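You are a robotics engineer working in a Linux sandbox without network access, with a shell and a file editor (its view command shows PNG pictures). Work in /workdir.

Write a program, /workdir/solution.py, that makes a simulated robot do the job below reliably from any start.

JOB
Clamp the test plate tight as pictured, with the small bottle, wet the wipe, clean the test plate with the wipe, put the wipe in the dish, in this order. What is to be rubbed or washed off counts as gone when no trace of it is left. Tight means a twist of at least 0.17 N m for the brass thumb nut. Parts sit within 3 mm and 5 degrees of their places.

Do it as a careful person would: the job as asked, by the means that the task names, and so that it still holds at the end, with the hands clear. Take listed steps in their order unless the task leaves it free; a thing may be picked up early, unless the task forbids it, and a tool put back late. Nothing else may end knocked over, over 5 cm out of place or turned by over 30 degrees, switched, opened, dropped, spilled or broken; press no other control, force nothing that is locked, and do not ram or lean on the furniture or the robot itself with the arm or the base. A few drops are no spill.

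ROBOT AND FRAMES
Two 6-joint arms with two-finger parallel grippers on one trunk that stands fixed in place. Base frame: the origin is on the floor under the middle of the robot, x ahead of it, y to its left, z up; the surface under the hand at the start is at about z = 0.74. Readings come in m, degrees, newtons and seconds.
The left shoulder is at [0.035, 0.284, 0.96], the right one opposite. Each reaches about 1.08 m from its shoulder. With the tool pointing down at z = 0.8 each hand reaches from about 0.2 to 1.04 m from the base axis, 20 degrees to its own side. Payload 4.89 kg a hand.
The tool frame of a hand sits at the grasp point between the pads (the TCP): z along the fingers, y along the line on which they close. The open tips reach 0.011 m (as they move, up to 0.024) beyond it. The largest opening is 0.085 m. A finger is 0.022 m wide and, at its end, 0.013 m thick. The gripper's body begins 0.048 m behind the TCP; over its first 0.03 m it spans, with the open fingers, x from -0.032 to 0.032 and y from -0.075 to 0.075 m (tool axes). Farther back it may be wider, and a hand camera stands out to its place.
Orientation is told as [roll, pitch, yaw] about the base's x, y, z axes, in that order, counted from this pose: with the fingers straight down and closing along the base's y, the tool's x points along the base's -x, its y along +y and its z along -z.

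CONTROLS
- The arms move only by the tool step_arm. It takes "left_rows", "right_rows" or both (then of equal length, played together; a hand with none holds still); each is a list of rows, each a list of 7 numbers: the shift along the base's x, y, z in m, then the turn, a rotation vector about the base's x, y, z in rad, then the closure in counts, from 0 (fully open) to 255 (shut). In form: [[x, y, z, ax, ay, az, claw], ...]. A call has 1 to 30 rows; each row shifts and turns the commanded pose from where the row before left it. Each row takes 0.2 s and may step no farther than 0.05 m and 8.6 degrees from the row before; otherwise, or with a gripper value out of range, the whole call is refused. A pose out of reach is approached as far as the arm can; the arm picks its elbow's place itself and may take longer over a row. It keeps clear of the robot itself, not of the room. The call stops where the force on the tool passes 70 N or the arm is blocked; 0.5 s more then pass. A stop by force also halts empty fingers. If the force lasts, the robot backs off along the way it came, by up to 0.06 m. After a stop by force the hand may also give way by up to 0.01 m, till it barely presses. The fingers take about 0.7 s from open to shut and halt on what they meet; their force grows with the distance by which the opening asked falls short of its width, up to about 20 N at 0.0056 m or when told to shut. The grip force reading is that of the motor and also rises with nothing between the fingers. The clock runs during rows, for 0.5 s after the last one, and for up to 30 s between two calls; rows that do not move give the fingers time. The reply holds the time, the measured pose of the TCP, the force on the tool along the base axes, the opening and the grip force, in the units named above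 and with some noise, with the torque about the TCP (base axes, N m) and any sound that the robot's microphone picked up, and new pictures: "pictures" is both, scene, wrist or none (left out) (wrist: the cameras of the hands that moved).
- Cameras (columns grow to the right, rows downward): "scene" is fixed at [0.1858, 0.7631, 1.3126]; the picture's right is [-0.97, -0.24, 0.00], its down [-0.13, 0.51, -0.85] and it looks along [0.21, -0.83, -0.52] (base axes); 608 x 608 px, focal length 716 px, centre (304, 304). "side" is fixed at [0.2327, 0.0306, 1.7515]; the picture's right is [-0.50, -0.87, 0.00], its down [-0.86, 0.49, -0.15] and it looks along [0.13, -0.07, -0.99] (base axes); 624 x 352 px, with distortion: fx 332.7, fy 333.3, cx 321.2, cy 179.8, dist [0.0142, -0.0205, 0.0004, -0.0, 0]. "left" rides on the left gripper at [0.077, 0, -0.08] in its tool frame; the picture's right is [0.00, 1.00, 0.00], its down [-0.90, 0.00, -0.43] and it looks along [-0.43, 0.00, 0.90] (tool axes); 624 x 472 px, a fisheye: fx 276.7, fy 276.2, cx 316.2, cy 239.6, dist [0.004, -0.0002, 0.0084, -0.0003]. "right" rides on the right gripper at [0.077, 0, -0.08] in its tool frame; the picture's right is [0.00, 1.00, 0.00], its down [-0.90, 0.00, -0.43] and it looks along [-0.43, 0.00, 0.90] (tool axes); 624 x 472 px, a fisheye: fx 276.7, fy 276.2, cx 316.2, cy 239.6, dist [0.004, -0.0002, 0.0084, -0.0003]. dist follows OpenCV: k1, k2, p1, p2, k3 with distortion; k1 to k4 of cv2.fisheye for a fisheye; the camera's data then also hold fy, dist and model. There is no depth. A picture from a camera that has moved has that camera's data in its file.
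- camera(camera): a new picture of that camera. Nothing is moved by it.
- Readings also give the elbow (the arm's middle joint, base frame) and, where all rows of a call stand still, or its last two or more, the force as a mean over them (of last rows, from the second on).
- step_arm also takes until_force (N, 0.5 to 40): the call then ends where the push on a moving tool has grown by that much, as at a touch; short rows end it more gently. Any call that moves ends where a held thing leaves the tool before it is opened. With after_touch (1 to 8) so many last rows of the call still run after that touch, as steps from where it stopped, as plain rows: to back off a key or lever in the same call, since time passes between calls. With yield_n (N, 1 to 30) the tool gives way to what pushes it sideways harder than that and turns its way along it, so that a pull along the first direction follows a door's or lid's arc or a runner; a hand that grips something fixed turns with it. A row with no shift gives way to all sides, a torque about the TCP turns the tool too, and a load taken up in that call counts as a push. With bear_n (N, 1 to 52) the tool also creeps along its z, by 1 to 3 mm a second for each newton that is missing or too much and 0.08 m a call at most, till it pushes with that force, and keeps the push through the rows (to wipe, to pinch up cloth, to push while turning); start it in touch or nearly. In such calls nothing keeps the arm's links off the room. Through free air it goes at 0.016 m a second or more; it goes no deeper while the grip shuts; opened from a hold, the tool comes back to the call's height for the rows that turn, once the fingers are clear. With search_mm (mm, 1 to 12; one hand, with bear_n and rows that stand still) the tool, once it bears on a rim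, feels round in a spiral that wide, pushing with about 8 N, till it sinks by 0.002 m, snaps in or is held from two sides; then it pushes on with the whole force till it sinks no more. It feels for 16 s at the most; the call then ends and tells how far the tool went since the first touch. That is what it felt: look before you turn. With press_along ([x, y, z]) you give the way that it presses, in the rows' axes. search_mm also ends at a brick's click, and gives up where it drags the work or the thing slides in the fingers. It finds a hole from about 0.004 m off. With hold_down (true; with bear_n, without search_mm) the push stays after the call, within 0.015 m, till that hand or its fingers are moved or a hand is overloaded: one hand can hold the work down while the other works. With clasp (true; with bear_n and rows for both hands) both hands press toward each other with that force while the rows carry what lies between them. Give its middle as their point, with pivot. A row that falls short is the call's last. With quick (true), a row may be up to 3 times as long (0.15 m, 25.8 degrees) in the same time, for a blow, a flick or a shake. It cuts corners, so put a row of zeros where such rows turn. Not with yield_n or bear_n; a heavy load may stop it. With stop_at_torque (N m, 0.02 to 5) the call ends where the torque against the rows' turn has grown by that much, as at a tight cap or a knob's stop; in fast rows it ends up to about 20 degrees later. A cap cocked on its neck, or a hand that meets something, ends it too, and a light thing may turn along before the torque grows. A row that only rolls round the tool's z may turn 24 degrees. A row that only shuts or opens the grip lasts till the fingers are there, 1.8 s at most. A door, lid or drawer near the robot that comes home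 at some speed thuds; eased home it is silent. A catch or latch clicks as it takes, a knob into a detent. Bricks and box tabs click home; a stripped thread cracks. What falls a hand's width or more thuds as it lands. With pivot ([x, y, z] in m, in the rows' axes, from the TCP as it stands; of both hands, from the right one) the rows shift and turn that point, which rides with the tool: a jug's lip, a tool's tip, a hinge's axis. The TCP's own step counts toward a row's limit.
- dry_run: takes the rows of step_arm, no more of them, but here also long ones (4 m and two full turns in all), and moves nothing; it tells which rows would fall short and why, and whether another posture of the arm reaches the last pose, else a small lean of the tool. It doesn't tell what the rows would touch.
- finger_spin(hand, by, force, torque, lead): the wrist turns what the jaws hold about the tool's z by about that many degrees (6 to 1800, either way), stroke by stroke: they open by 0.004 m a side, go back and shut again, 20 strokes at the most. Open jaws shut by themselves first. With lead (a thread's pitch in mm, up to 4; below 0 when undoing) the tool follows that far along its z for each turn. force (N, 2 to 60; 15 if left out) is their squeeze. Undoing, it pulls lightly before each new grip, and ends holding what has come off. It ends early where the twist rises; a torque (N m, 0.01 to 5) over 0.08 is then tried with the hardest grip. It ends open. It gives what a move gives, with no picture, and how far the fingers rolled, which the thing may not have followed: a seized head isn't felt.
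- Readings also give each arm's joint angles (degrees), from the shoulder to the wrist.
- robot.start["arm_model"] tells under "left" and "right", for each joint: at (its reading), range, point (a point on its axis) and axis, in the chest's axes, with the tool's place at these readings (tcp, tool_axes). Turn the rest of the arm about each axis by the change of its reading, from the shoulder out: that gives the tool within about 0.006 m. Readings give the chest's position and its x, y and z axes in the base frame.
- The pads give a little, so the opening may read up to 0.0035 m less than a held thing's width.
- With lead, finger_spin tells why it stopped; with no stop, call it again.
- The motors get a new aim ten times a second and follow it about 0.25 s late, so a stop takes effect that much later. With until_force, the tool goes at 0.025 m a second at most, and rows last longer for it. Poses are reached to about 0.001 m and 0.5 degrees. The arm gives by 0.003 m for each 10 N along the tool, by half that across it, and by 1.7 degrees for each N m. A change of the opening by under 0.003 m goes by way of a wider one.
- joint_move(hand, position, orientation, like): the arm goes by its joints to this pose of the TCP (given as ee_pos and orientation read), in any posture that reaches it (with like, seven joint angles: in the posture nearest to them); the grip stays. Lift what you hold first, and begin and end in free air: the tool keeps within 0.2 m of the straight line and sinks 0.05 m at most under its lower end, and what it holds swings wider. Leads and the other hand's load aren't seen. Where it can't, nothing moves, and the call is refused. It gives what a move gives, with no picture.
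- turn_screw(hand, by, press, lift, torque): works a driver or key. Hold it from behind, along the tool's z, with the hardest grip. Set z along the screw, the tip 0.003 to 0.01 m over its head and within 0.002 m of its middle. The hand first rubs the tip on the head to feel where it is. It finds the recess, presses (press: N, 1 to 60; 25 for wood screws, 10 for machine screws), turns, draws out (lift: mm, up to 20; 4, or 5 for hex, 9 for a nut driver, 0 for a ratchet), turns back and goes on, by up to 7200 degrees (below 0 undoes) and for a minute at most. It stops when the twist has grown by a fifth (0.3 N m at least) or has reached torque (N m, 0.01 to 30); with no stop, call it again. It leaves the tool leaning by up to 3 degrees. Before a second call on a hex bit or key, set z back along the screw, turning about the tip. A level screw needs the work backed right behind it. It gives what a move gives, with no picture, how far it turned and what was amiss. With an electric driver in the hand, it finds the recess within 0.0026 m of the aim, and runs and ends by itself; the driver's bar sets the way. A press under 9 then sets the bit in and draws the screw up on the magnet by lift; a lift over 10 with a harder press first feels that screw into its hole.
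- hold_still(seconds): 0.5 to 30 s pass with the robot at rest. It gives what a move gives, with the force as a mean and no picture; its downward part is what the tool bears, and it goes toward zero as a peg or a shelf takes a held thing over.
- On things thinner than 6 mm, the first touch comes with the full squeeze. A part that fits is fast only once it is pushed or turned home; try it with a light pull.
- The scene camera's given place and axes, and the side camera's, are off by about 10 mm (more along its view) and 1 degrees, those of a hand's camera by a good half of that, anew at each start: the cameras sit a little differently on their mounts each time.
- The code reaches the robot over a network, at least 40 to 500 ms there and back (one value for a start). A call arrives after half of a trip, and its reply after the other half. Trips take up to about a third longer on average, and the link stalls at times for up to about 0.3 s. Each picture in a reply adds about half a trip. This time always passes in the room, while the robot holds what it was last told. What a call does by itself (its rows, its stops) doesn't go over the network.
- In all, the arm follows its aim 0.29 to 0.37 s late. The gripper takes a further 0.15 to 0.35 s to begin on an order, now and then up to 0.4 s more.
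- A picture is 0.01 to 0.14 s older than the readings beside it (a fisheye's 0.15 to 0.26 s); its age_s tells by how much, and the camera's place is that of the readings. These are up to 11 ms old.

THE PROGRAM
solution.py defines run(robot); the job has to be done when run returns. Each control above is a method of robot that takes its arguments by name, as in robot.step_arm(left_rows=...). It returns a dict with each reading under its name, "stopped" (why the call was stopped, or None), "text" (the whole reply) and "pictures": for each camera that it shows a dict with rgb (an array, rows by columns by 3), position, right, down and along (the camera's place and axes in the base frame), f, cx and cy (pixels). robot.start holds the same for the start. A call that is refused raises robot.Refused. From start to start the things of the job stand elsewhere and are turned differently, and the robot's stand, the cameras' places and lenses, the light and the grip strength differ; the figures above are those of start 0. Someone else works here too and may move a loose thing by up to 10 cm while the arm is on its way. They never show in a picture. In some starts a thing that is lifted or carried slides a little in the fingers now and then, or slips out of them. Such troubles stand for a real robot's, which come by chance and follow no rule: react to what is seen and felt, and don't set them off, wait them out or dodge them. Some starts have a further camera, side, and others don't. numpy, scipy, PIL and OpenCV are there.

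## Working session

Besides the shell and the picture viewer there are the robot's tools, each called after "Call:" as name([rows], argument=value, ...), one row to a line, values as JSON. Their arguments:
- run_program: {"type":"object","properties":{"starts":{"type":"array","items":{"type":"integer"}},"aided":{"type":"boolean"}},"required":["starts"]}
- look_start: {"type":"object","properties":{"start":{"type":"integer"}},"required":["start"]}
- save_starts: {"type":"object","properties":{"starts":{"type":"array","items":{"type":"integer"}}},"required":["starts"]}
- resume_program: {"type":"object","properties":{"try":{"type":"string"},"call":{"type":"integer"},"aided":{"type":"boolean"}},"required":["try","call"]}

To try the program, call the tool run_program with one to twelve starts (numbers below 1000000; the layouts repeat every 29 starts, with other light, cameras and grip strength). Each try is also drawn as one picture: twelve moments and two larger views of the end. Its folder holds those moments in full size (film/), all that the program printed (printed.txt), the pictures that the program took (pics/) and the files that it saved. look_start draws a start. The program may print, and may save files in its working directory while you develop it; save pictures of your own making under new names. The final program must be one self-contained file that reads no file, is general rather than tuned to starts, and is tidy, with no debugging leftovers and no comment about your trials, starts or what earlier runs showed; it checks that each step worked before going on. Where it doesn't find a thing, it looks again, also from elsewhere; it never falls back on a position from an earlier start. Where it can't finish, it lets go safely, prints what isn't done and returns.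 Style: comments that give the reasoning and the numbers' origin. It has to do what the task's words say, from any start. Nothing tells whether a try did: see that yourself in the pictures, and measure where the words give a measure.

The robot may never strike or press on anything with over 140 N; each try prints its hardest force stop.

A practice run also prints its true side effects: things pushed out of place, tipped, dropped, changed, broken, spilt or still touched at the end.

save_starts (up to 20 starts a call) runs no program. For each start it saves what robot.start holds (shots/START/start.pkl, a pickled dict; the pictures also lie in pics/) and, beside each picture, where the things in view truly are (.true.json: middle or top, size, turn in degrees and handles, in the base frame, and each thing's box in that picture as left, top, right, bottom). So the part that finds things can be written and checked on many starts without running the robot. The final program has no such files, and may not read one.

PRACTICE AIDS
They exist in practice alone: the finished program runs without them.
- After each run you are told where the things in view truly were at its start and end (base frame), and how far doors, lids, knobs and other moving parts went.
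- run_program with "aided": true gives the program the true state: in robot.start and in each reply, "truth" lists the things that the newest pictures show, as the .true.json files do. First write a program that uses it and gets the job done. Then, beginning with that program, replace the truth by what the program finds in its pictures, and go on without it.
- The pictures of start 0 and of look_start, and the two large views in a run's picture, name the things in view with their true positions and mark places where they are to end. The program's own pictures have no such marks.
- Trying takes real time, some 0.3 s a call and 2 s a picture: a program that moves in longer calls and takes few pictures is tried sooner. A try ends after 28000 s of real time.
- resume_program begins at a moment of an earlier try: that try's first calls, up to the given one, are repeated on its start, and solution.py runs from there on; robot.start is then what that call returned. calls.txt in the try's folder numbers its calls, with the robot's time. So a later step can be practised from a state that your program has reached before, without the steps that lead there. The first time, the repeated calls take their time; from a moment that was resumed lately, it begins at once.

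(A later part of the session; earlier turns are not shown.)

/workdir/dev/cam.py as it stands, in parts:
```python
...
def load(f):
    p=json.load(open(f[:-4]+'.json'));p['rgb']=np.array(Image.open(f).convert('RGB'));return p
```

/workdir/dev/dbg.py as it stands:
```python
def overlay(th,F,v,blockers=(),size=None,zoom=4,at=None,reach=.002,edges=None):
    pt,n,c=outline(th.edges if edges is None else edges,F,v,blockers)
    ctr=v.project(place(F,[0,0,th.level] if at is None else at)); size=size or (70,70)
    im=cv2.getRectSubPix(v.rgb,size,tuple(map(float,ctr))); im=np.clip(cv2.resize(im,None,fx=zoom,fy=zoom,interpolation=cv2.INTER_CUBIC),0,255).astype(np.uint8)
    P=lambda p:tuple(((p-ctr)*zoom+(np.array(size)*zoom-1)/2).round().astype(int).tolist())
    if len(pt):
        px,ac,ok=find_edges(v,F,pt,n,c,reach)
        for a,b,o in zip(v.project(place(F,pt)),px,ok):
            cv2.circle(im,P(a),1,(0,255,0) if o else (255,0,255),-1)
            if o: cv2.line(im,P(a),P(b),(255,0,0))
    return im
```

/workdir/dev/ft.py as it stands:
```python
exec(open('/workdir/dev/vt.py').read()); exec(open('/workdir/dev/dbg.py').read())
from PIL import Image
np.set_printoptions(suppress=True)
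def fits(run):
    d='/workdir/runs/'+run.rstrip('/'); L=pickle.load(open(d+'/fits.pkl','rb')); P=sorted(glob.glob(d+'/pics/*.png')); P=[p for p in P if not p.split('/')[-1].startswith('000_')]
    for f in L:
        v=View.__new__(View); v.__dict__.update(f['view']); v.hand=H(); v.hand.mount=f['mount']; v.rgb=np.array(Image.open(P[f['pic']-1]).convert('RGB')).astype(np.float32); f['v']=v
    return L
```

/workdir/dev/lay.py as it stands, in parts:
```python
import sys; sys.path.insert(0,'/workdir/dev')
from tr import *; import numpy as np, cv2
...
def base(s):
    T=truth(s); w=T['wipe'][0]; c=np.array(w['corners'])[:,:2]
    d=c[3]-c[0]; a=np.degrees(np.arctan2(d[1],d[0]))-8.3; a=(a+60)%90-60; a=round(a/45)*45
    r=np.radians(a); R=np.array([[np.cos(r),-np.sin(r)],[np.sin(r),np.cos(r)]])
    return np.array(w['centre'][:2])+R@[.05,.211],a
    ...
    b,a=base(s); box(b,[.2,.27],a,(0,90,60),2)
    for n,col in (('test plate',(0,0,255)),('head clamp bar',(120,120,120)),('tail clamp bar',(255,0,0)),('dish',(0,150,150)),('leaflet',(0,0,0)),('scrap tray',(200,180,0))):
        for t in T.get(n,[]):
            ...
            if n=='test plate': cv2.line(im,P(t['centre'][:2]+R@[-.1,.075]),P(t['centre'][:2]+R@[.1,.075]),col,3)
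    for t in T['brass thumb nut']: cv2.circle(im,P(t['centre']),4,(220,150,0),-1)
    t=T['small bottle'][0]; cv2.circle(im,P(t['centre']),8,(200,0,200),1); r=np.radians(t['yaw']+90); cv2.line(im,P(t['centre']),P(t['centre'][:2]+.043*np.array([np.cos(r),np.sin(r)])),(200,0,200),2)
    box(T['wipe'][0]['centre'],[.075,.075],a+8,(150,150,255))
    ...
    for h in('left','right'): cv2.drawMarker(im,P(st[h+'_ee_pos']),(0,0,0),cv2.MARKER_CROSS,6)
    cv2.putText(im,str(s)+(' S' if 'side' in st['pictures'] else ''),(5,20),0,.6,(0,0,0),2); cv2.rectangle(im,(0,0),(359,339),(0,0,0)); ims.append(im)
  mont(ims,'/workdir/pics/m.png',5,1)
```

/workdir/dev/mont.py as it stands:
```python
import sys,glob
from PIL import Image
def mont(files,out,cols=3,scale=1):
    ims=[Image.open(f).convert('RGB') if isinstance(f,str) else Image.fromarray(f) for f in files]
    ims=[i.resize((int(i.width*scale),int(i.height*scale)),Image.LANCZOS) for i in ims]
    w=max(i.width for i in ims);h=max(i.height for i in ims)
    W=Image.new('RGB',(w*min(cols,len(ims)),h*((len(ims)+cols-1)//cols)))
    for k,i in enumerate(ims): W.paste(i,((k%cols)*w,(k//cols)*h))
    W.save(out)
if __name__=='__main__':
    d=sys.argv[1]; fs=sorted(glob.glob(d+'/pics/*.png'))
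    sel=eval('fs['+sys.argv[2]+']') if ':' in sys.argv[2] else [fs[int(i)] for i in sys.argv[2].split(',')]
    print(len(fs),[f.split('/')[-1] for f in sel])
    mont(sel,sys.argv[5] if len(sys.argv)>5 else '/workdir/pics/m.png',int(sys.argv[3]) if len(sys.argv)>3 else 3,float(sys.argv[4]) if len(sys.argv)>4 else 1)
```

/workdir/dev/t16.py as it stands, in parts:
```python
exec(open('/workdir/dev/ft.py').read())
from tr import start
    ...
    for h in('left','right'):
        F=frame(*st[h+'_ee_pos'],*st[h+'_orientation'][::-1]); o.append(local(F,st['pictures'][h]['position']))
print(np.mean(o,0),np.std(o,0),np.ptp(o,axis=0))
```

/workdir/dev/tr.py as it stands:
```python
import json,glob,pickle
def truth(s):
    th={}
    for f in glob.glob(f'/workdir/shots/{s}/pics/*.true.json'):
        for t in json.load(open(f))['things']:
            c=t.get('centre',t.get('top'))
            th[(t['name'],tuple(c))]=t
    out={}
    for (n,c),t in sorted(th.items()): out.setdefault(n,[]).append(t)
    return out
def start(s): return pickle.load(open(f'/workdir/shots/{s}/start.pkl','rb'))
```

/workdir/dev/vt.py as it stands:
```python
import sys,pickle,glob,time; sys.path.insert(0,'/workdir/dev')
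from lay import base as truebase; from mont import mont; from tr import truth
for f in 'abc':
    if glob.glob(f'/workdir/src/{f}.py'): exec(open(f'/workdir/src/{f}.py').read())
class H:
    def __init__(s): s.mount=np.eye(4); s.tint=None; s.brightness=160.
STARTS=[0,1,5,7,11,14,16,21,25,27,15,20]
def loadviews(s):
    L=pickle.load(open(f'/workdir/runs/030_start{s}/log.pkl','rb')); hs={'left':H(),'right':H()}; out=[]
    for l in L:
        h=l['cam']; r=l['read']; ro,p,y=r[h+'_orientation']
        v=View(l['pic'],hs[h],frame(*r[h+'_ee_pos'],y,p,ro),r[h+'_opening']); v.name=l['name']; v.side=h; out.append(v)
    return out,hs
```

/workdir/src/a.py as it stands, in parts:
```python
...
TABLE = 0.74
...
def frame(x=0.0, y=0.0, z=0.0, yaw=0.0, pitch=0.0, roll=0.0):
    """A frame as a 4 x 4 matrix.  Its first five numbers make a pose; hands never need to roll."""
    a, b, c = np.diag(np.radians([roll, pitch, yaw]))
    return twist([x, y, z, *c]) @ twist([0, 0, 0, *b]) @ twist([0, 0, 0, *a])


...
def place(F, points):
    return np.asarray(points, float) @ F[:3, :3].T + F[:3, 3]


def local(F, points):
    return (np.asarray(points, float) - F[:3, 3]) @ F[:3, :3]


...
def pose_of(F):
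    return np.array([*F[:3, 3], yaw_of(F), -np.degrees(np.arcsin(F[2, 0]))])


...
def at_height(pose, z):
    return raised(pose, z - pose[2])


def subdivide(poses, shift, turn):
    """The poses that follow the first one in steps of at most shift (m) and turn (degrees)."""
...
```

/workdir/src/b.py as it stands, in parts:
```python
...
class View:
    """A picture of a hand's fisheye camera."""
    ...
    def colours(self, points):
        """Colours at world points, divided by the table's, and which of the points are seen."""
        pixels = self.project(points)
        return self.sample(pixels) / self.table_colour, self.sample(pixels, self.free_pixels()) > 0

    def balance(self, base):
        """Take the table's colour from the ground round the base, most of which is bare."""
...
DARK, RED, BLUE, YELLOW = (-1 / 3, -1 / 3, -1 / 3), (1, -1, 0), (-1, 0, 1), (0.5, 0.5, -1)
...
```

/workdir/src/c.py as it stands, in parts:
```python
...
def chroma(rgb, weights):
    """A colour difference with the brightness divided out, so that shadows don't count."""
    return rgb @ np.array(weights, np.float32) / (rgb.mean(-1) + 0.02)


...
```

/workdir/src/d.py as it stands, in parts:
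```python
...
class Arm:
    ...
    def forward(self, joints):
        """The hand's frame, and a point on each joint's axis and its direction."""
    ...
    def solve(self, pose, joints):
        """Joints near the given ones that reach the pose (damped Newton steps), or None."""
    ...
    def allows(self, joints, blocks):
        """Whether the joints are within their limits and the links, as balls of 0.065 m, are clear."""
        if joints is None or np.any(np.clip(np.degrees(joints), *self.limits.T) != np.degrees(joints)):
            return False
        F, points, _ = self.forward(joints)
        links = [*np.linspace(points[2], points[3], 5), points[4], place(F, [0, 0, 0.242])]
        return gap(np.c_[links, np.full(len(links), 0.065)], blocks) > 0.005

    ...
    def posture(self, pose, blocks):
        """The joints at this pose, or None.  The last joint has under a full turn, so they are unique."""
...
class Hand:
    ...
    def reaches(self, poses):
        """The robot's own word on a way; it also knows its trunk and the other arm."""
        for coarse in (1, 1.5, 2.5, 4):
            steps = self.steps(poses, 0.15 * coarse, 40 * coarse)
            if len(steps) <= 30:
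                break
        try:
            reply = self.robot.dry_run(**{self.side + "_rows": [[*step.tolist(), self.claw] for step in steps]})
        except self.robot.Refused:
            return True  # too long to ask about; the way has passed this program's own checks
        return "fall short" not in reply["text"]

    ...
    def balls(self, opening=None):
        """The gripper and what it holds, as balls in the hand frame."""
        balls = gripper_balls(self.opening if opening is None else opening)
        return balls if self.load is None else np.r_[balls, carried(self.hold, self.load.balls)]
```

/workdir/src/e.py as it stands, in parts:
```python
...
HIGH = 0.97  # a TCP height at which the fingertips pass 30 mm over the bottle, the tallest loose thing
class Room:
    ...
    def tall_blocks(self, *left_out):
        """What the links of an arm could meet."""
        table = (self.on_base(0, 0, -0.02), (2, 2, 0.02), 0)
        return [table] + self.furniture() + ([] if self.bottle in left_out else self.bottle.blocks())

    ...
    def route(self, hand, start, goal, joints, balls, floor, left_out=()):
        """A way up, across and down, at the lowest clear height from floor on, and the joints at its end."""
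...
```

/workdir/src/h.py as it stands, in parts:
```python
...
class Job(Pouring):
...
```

View /workdir/pics/m.png

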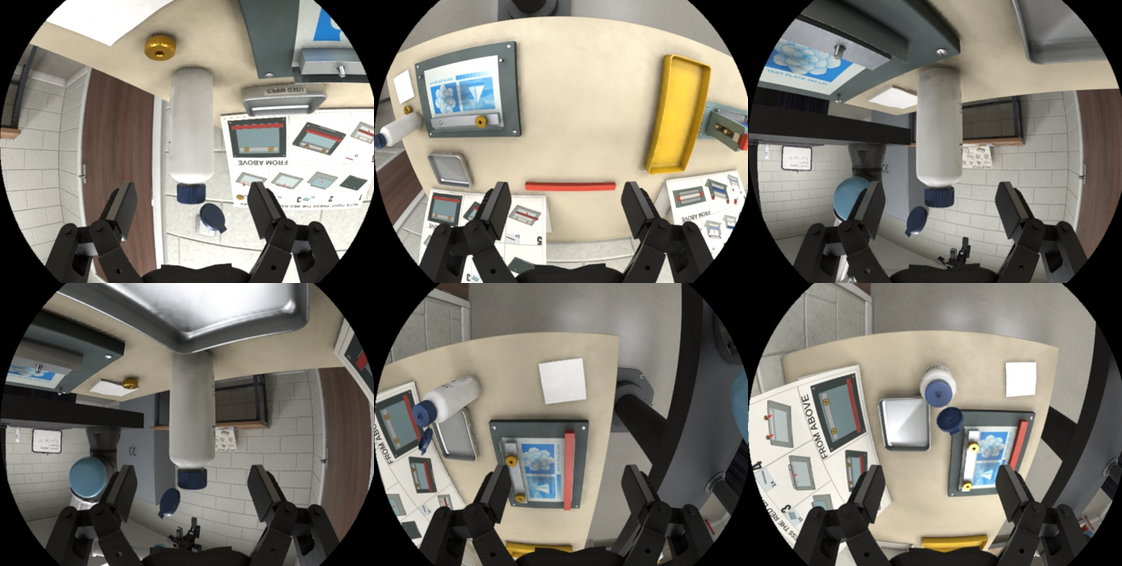

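```bash
cd /workdir; cat > dev/sim.py <<'E'
# offline kinematic stand-in: no vision, no physics; checks plans and routes only
import sys,glob,pickle,time,json; sys.path.insert(0,'/workdir/dev')
from lay import base as truebase; from tr import truth,start
exec(''.join(open(f'/workdir/src/{f}.py').read() for f in 'abcdefgh'))
np.set_printoptions(suppress=True,linewidth=200)
class Fake:
    class Refused(Exception): pass
    def __init__(s,n): s.start=start(n); s.dry=0
    def dry_run(s,**k): s.dry+=1; return {'text':''}
def fake_job(n):
    job=Job(Fake(n)); b,a=truebase(n); T=truth(n); job.base.frame=frame(*b,TABLE,a)
    for th,name in ((job.plate,'test plate'),(job.head_bar,'head clamp bar'),(job.tail_bar,'tail clamp bar'),(job.dish,'dish')):
        t=T[name][0]; th.frame=frame(*t['centre'][:2],TABLE,t['yaw'])
    t=T['small bottle'][0]; job.bottle.frame=frame(*t['centre'][:2],TABLE,t['yaw']+90)
    job.wipe.frame=frame(*T['wipe'][0]['centre'][:2],TABLE,a+8.3)
    for nut,t in zip(job.nuts,T['brass thumb nut']): nut.frame=frame(*t['centre'][:2],TABLE)
    return job
def put(hand,pose,joints=None):
    hand.frame=frame(*pose); hand.aim=hand.frame.copy(); hand.joints=hand.arm.posture(pose,[]) if joints is None else joints
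E
cat > dev/t17.py <<'E'
exec(open('/workdir/dev/sim.py').read())
for s in range(29):
    st=start(s)
    for h in('left','right'):
        F=frame(*st[h+'_ee_pos'],*st[h+'_orientation'][::-1]); d=local(F,st['pictures'][h]['position'])-[-.077,0,.08]
        if abs(d).max()>.002: print(s,h,d.round(4),st['pictures'][h]['along'])
job=fake_job(1); h=job.hands[1]; job.hand=h
d=json.load(open('/workdir/runs/033_start1/pics/225_left.json')); y=np.degrees(np.arctan2(d['along'][1],d['along'][0]))
p=pose_of(frame(*d['position'],y)@frame(.077,0,-.08)); put(h,p); print(p,np.degrees(h.joints),h.arm.limits.T)
goal=np.array([0.38,0.55,1.15,0,0]); print(job.route(h,p,goal,h.joints,h.balls(),HIGH))
j=h.joints
for q in subdivide([p,at_height(p,1.15),goal],.08,25):
    j=h.arm.solve(q,j); print(q.round(2),np.degrees(j).round(),h.arm.allows(j,job.tall_blocks()))
m,j0,out=pickle.load(open('/workdir/runs/027_start3/dry.pkl','rb')) if glob.glob('/workdir/runs/027_start3/dry.pkl') else pickle.load(open(glob.glob('/workdir/runs/*/dry.pkl')[0],'rb'))
import collections,re
print(collections.Counter(re.sub(r'[-\d.]+','#',t)[:170] for _,_,t in out).most_common(6))
E
python3 dev/t17.py
```

```text
18 left [ 0.0049 -0.0007 -0.0086] [ 0.4315  0.0004 -0.9021]
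[ 0.58409636 -0.2258006   0.9995     90.22593904 -0.        ] [ 41.66752258  50.71089559  37.49627762  88.20161068  90.00099452 131.89346087] [[-166.  -91.   15.  -62.   28. -171.]
 [ 166.  108.  153.  269.  152.  171.]]
(None, None)
[ 0.58 -0.23  1.07 90.23  0.  ] [ 42.  54.  21.  74.  90. 132.] TrueAttributeError: 'NoneType' object has no attribute 'degrees'

The above exception was the direct cause of the following exception:

Traceback (most recent call last):
  File "/workdir/dev/t17.py", line 13, in <module>
    j=h.arm.solve(q,j); print(q.round(2),np.degrees(j).round(),h.arm.allows(j,job.tall_blocks()))
                                         ~~~~~~~~~~^^^
TypeError: loop of ufunc does not support argument 0 of type NoneType which has no callable degrees method
```

```bash
cd /workdir; cat > dev/t17.py <<'E'
exec(open('/workdir/dev/sim.py').read())
st=start(18); print({k:st[k] for k in st if k.startswith('left')})
m,j0,out=pickle.load(open(glob.glob('/workdir/runs/*/dry.pkl')[0],'rb'))
import collections,re
print(collections.Counter(re.sub(r'[-\d.]+','#',t)[:150] for _,_,t in out).most_common(8))
job=fake_job(3); arm=job.hands[0].arm; print(arm.points.round(3))
rows=[]
for p,R,t in out:
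    F=np.eye(4); F[:3,:3]=R@np.diag([-1,1,-1]); F[:3,3]=p; pose=pose_of(F); j=arm.posture(pose,[])
    if j is None: continue
    _,pts,_=arm.forward(j); rows.append(('body' in t,'fall short' in t,pose,pts,np.degrees(j),F))
print(len(rows),sum(r[0] for r in rows),sum(r[1] for r in rows))
for r in rows:
    if r[1]: print(int(r[0]),r[2].round(2),r[4].round(),'w',place(r[5],[0,0,.242]).round(2),'p3',r[3][3].round(2),'cam',place(r[5],[-.084,0,.094]).round(2))
E
python3 dev/t17.py | head -50
```

```text
{'left_ee_pos': [0.651, 0.4264, 1.0608], 'left_orientation': [0.0, 0.0, 0.0], 'left_ft_force': [0.5, -0.2, -0.2], 'left_wrist_torque': [0.0, -0.01, 0.01], 'left_opening': 0.0852, 'left_finger_force': 0.1, 'left_joint angles': [-13.7, 12.3, 0.0, 88.4, 100.6, 90.0, -13.7], 'left_elbow': [0.1523, 0.4364, 1.3732]}
[('every row is in reach', 327), ("right hand would fall short: row # (row #: the arm would meet the robot's body; short by # m and # degrees; no clear posture reaches the last pose fro", 55), ("right hand would fall short: row # (row #: the arm would meet the robot's body; short by # m and # degrees; another posture of the arm reaches the las", 15), ('right hand would fall short: row # (row #: joint # at its end (# is at the shoulder); short by # m and # degrees; another posture of the arm reaches t', 3)]
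[[ 0.06  -0.42   0.96 ]
 [ 0.054 -0.282  0.96 ]
 [ 0.155 -0.409  1.374]
 [ 0.544 -0.392  1.327]
 [ 0.539 -0.266  1.327]
 [ 0.639 -0.261  1.227]]
312 11 11
1 [  0.2    0.05   0.78 109.18  -0.  ] [ 57.  22. 126. 148.  90. -52.] w [0.2  0.05 1.02] p3 [ 0.26 -0.11  1.02] cam [ 0.23 -0.03  0.87]
1 [  0.14  -0.22   0.96 -43.59 -73.66] [ 82.   2. 131.  70. 141. 159.] w [-0.03 -0.06  1.03] p3 [ 0.09 -0.12  1.12] cam [ 0.06 -0.14  0.9 ]
1 [  0.21  -0.08   0.89   6.56 -52.  ] [ 73.  14. 152. 193. 136.  54.] w [ 0.02 -0.1   1.04] p3 [ 0.11 -0.23  0.99] cam [ 0.08 -0.1   0.88]
1 [  0.21  -0.1    0.78 -13.01 -46.64] [ 71.  30. 147. 183. 136.  81.] w [ 0.04 -0.06  0.95] p3 [ 0.13 -0.2   0.94] cam [ 0.09 -0.07  0.78]
1 [  0.18  -0.23   0.98 -84.88  46.69] [-99. -87. 141.   8. 100. -10.] w [ 0.2  -0.4   1.14] p3 [ 0.08 -0.32  1.21] cam [ 0.18 -0.24  1.1 ]
1 [  0.19  -0.24   0.77 -40.09  60.41] [-18.  20. 150. 112.  71.  11.] w [ 0.36 -0.38  0.89] p3 [ 0.27 -0.48  0.97] cam [ 0.22 -0.27  0.89]
1 [  0.44  -0.29   0.74 -47.   -61.47] [ 29.  56. 139. 219. 148.  62.] w [ 0.3  -0.14  0.86] p3 [ 0.28 -0.29  0.82] cam [ 0.36 -0.2   0.71]
1 [ 0.21 -0.07  0.77 87.15 -0.  ] [ 46.  15. 143. 158.  90. -41.] w [ 0.21 -0.07  1.01] p3 [ 0.23 -0.23  1.01] cam [ 0.21 -0.16  0.86]
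1 [ 0.2   0.05  0.74 50.09 -0.  ] [ 57.  28. 126. 154.  90.   7.] w [0.2  0.05 0.98] p3 [ 0.26 -0.11  0.98] cam [ 0.15 -0.02  0.83]
1 [ 0.21 -0.29  0.94 88.68 -0.  ] [ -1. -53. 148.  95.  90. -89.] w [ 0.21 -0.29  1.18] p3 [ 0.11 -0.41  1.18] cam [ 0.21 -0.37  1.03]
1 [  0.29  -0.17   0.75 -57.15 -77.41] [ 60.  44. 121. 100. 150. 157.] w [0.16 0.03 0.8 ] p3 [ 0.25 -0.07  0.89] cam [ 0.23 -0.08  0.69]
```

```bash
cd /workdir; python3 dev/mont.py runs/033_start3 72,73,77,78,79,80,81,82,83,84,85,86,87,88,89 5 0.5
```

```text
Traceback (most recent call last):
  File "/workdir/dev/mont.py", line 12, in <module>
    sel=eval('fs['+sys.argv[2]+']') if ':' in sys.argv[2] else [fs[int(i)] for i in sys.argv[2].split(',')]
                                                                ~~^^^^^^^^
IndexError: list index out of range
```

View /workdir/pics/m.png

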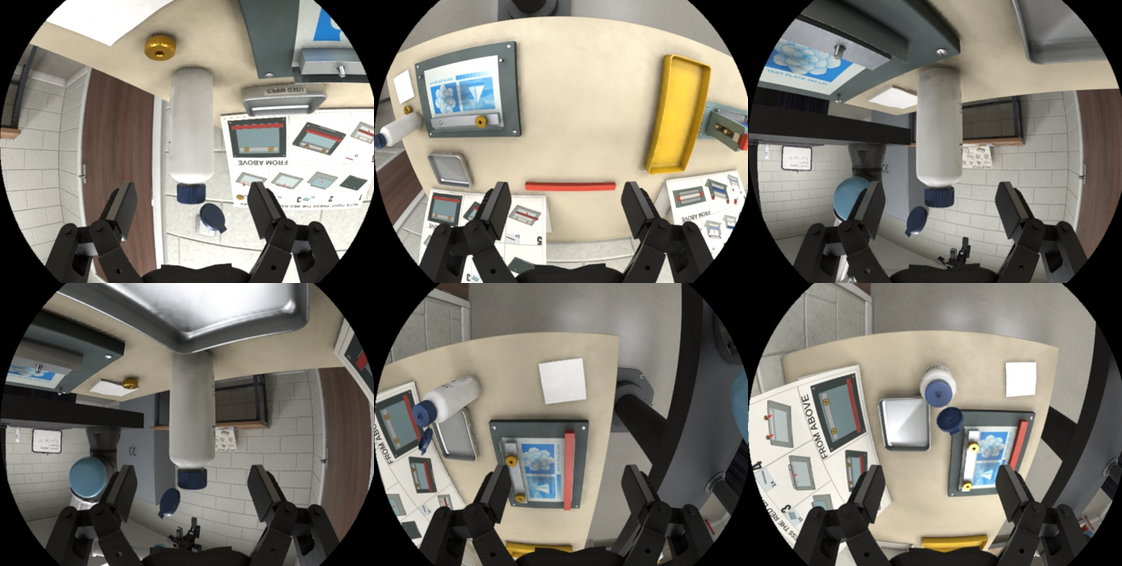

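```bash
cd /workdir; python3 dev/mont.py runs/033_start3 72: 6 0.42
```

```text
89 ['407_right.png', '413_right.png', '417_right.png', '422_left.png', '423_left.png', '428_left.png', '429_left.png', '436_left.png', '444_left.png', '453_left.png', '455_left.png', '457_left.png', '464_left.png', '466_left.png', '471_left.png', '472_left.png', '479_left.png']
```

View /workdir/pics/m.png

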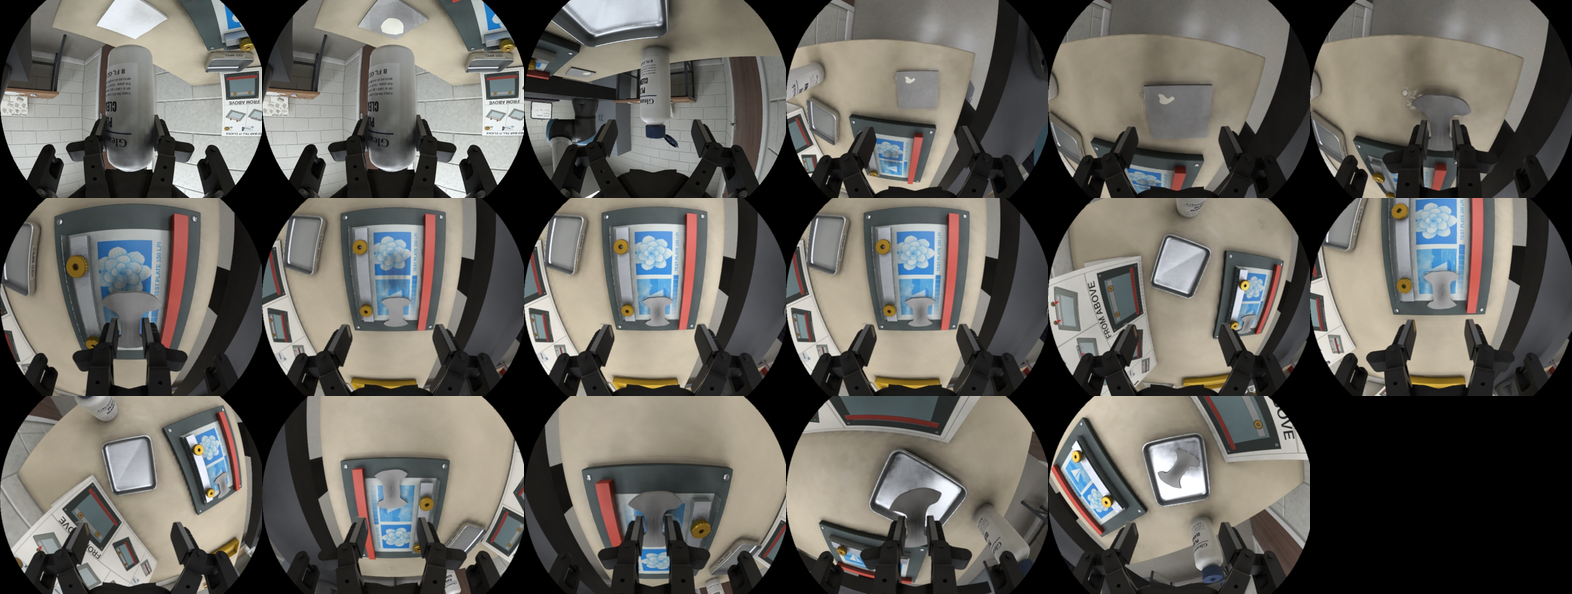

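```bash
cd /workdir; cat > dev/t18.py <<'E'
exec(open('/workdir/dev/ft.py').read())
import json
L=fits('033_start3'); f=[f for f in L if f['side']=='left'][-1]; h=H(); h.mount=f['mount']; t=f['v'].table_colour; h.tint=t/t.mean()
B=frame(.352,-.049,TABLE,0); ims=[]
for n in ('423','436','444','457','466','471','472','479'):
    d=json.load(open(f'/workdir/runs/033_start3/pics/{n}_left.json')); d['rgb']=np.array(Image.open(f'/workdir/runs/033_start3/pics/{n}_left.png').convert('RGB'))
    y=np.degrees(np.arctan2(d['along'][1],d['along'][0])); v=View(d,h,frame(*d['position'],y)@frame(.077,0,-.08),.085 if n not in('429','471','472') else .023); v.balance(B)
    c={'423':(.302,-.26,.744),'479':(.56,-.14,.747),'472':(.56,-.14,.747)}.get(n,(.347,.029,.759))
    x,yy=np.mgrid[.09:-.09:-.001,.09:-.09:-.001]; rgb,seen=v.colours(np.stack([x+c[0],yy+c[1],0*x+c[2]],-1))
    ims.append(np.concatenate([np.clip(rgb*160,0,255),np.repeat(np.clip(chroma(rgb,BLUE)*500,0,255)[...,None],3,2),np.repeat(np.clip(128+chroma(rgb,(-.5,1,-.5))*1500,0,255)[...,None],3,2)]).astype(np.uint8))
    for name,(i,j) in dict(mid=(90,90),end=(90,68),end2=(90,112),a=(52,90),b=(128,90)).items():
        p=rgb[i-2:i+3,j-2:j+3].mean((0,1)); print(name,p.round(2),chroma(p,BLUE).round(2),end=' | ')
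    print(n)
mont(ims,'/workdir/pics/m.png',8,1)
E
python3 dev/t18.py
```

```text
mid [0.76 0.8  0.91] 0.17 | end [0.75 0.79 0.88] 0.17 | end2 [0.79 0.84 0.95] 0.17 | a [0.72 0.74 0.81] 0.11 | b [0.78 0.8  0.87] 0.11 | 423
mid [0.82 0.87 0.99] 0.19 | end [0.81 0.86 0.97] 0.18 | end2 [0.85 0.9  1.02] 0.19 | a [0.39 0.69 1.02] 0.88 | b [0.88 1.   1.15] 0.27 | 436
mid [0.57 0.61 0.69] 0.19 | end [0.7  0.74 0.84] 0.17 | end2 [0.76 0.81 0.92] 0.18 | a [0.41 0.7  1.02] 0.84 | b [0.88 1.   1.16] 0.27 | 444
mid [0.62 0.66 0.75] 0.19 | end [0.72 0.76 0.86] 0.17 | end2 [0.78 0.83 0.94] 0.18 | a [0.38 0.71 1.04] 0.91 | b [0.86 0.98 1.14] 0.28 | 457
mid [0.65 0.68 0.78] 0.18 | end [0.77 0.82 0.93] 0.18 | end2 [0.8  0.85 0.96] 0.18 | a [0.43 0.75 1.09] 0.85 | b [0.92 1.06 1.24] 0.29 | 466
mid [0.48 0.51 0.57] 0.16 | end [0.57 0.6  0.67] 0.15 | end2 [0.38 0.4  0.46] 0.18 | a [0.27 0.49 0.72] 0.89 | b [0.75 0.87 1.02] 0.3 | 471
mid [0.48 0.5  0.56] 0.15 | end [0.52 0.55 0.61] 0.15 | end2 [0.46 0.49 0.54] 0.15 | a [0.62 0.67 0.77] 0.22 | b [0.3  0.31 0.34] 0.13 | 472
mid [0.56 0.6  0.68] 0.19 | end [1.26 1.37 1.61] 0.24 | end2 [1.41 1.5  1.69] 0.18 | a [0.71 0.75 0.85] 0.18 | b [1.11 1.19 1.36] 0.2 | 479
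```

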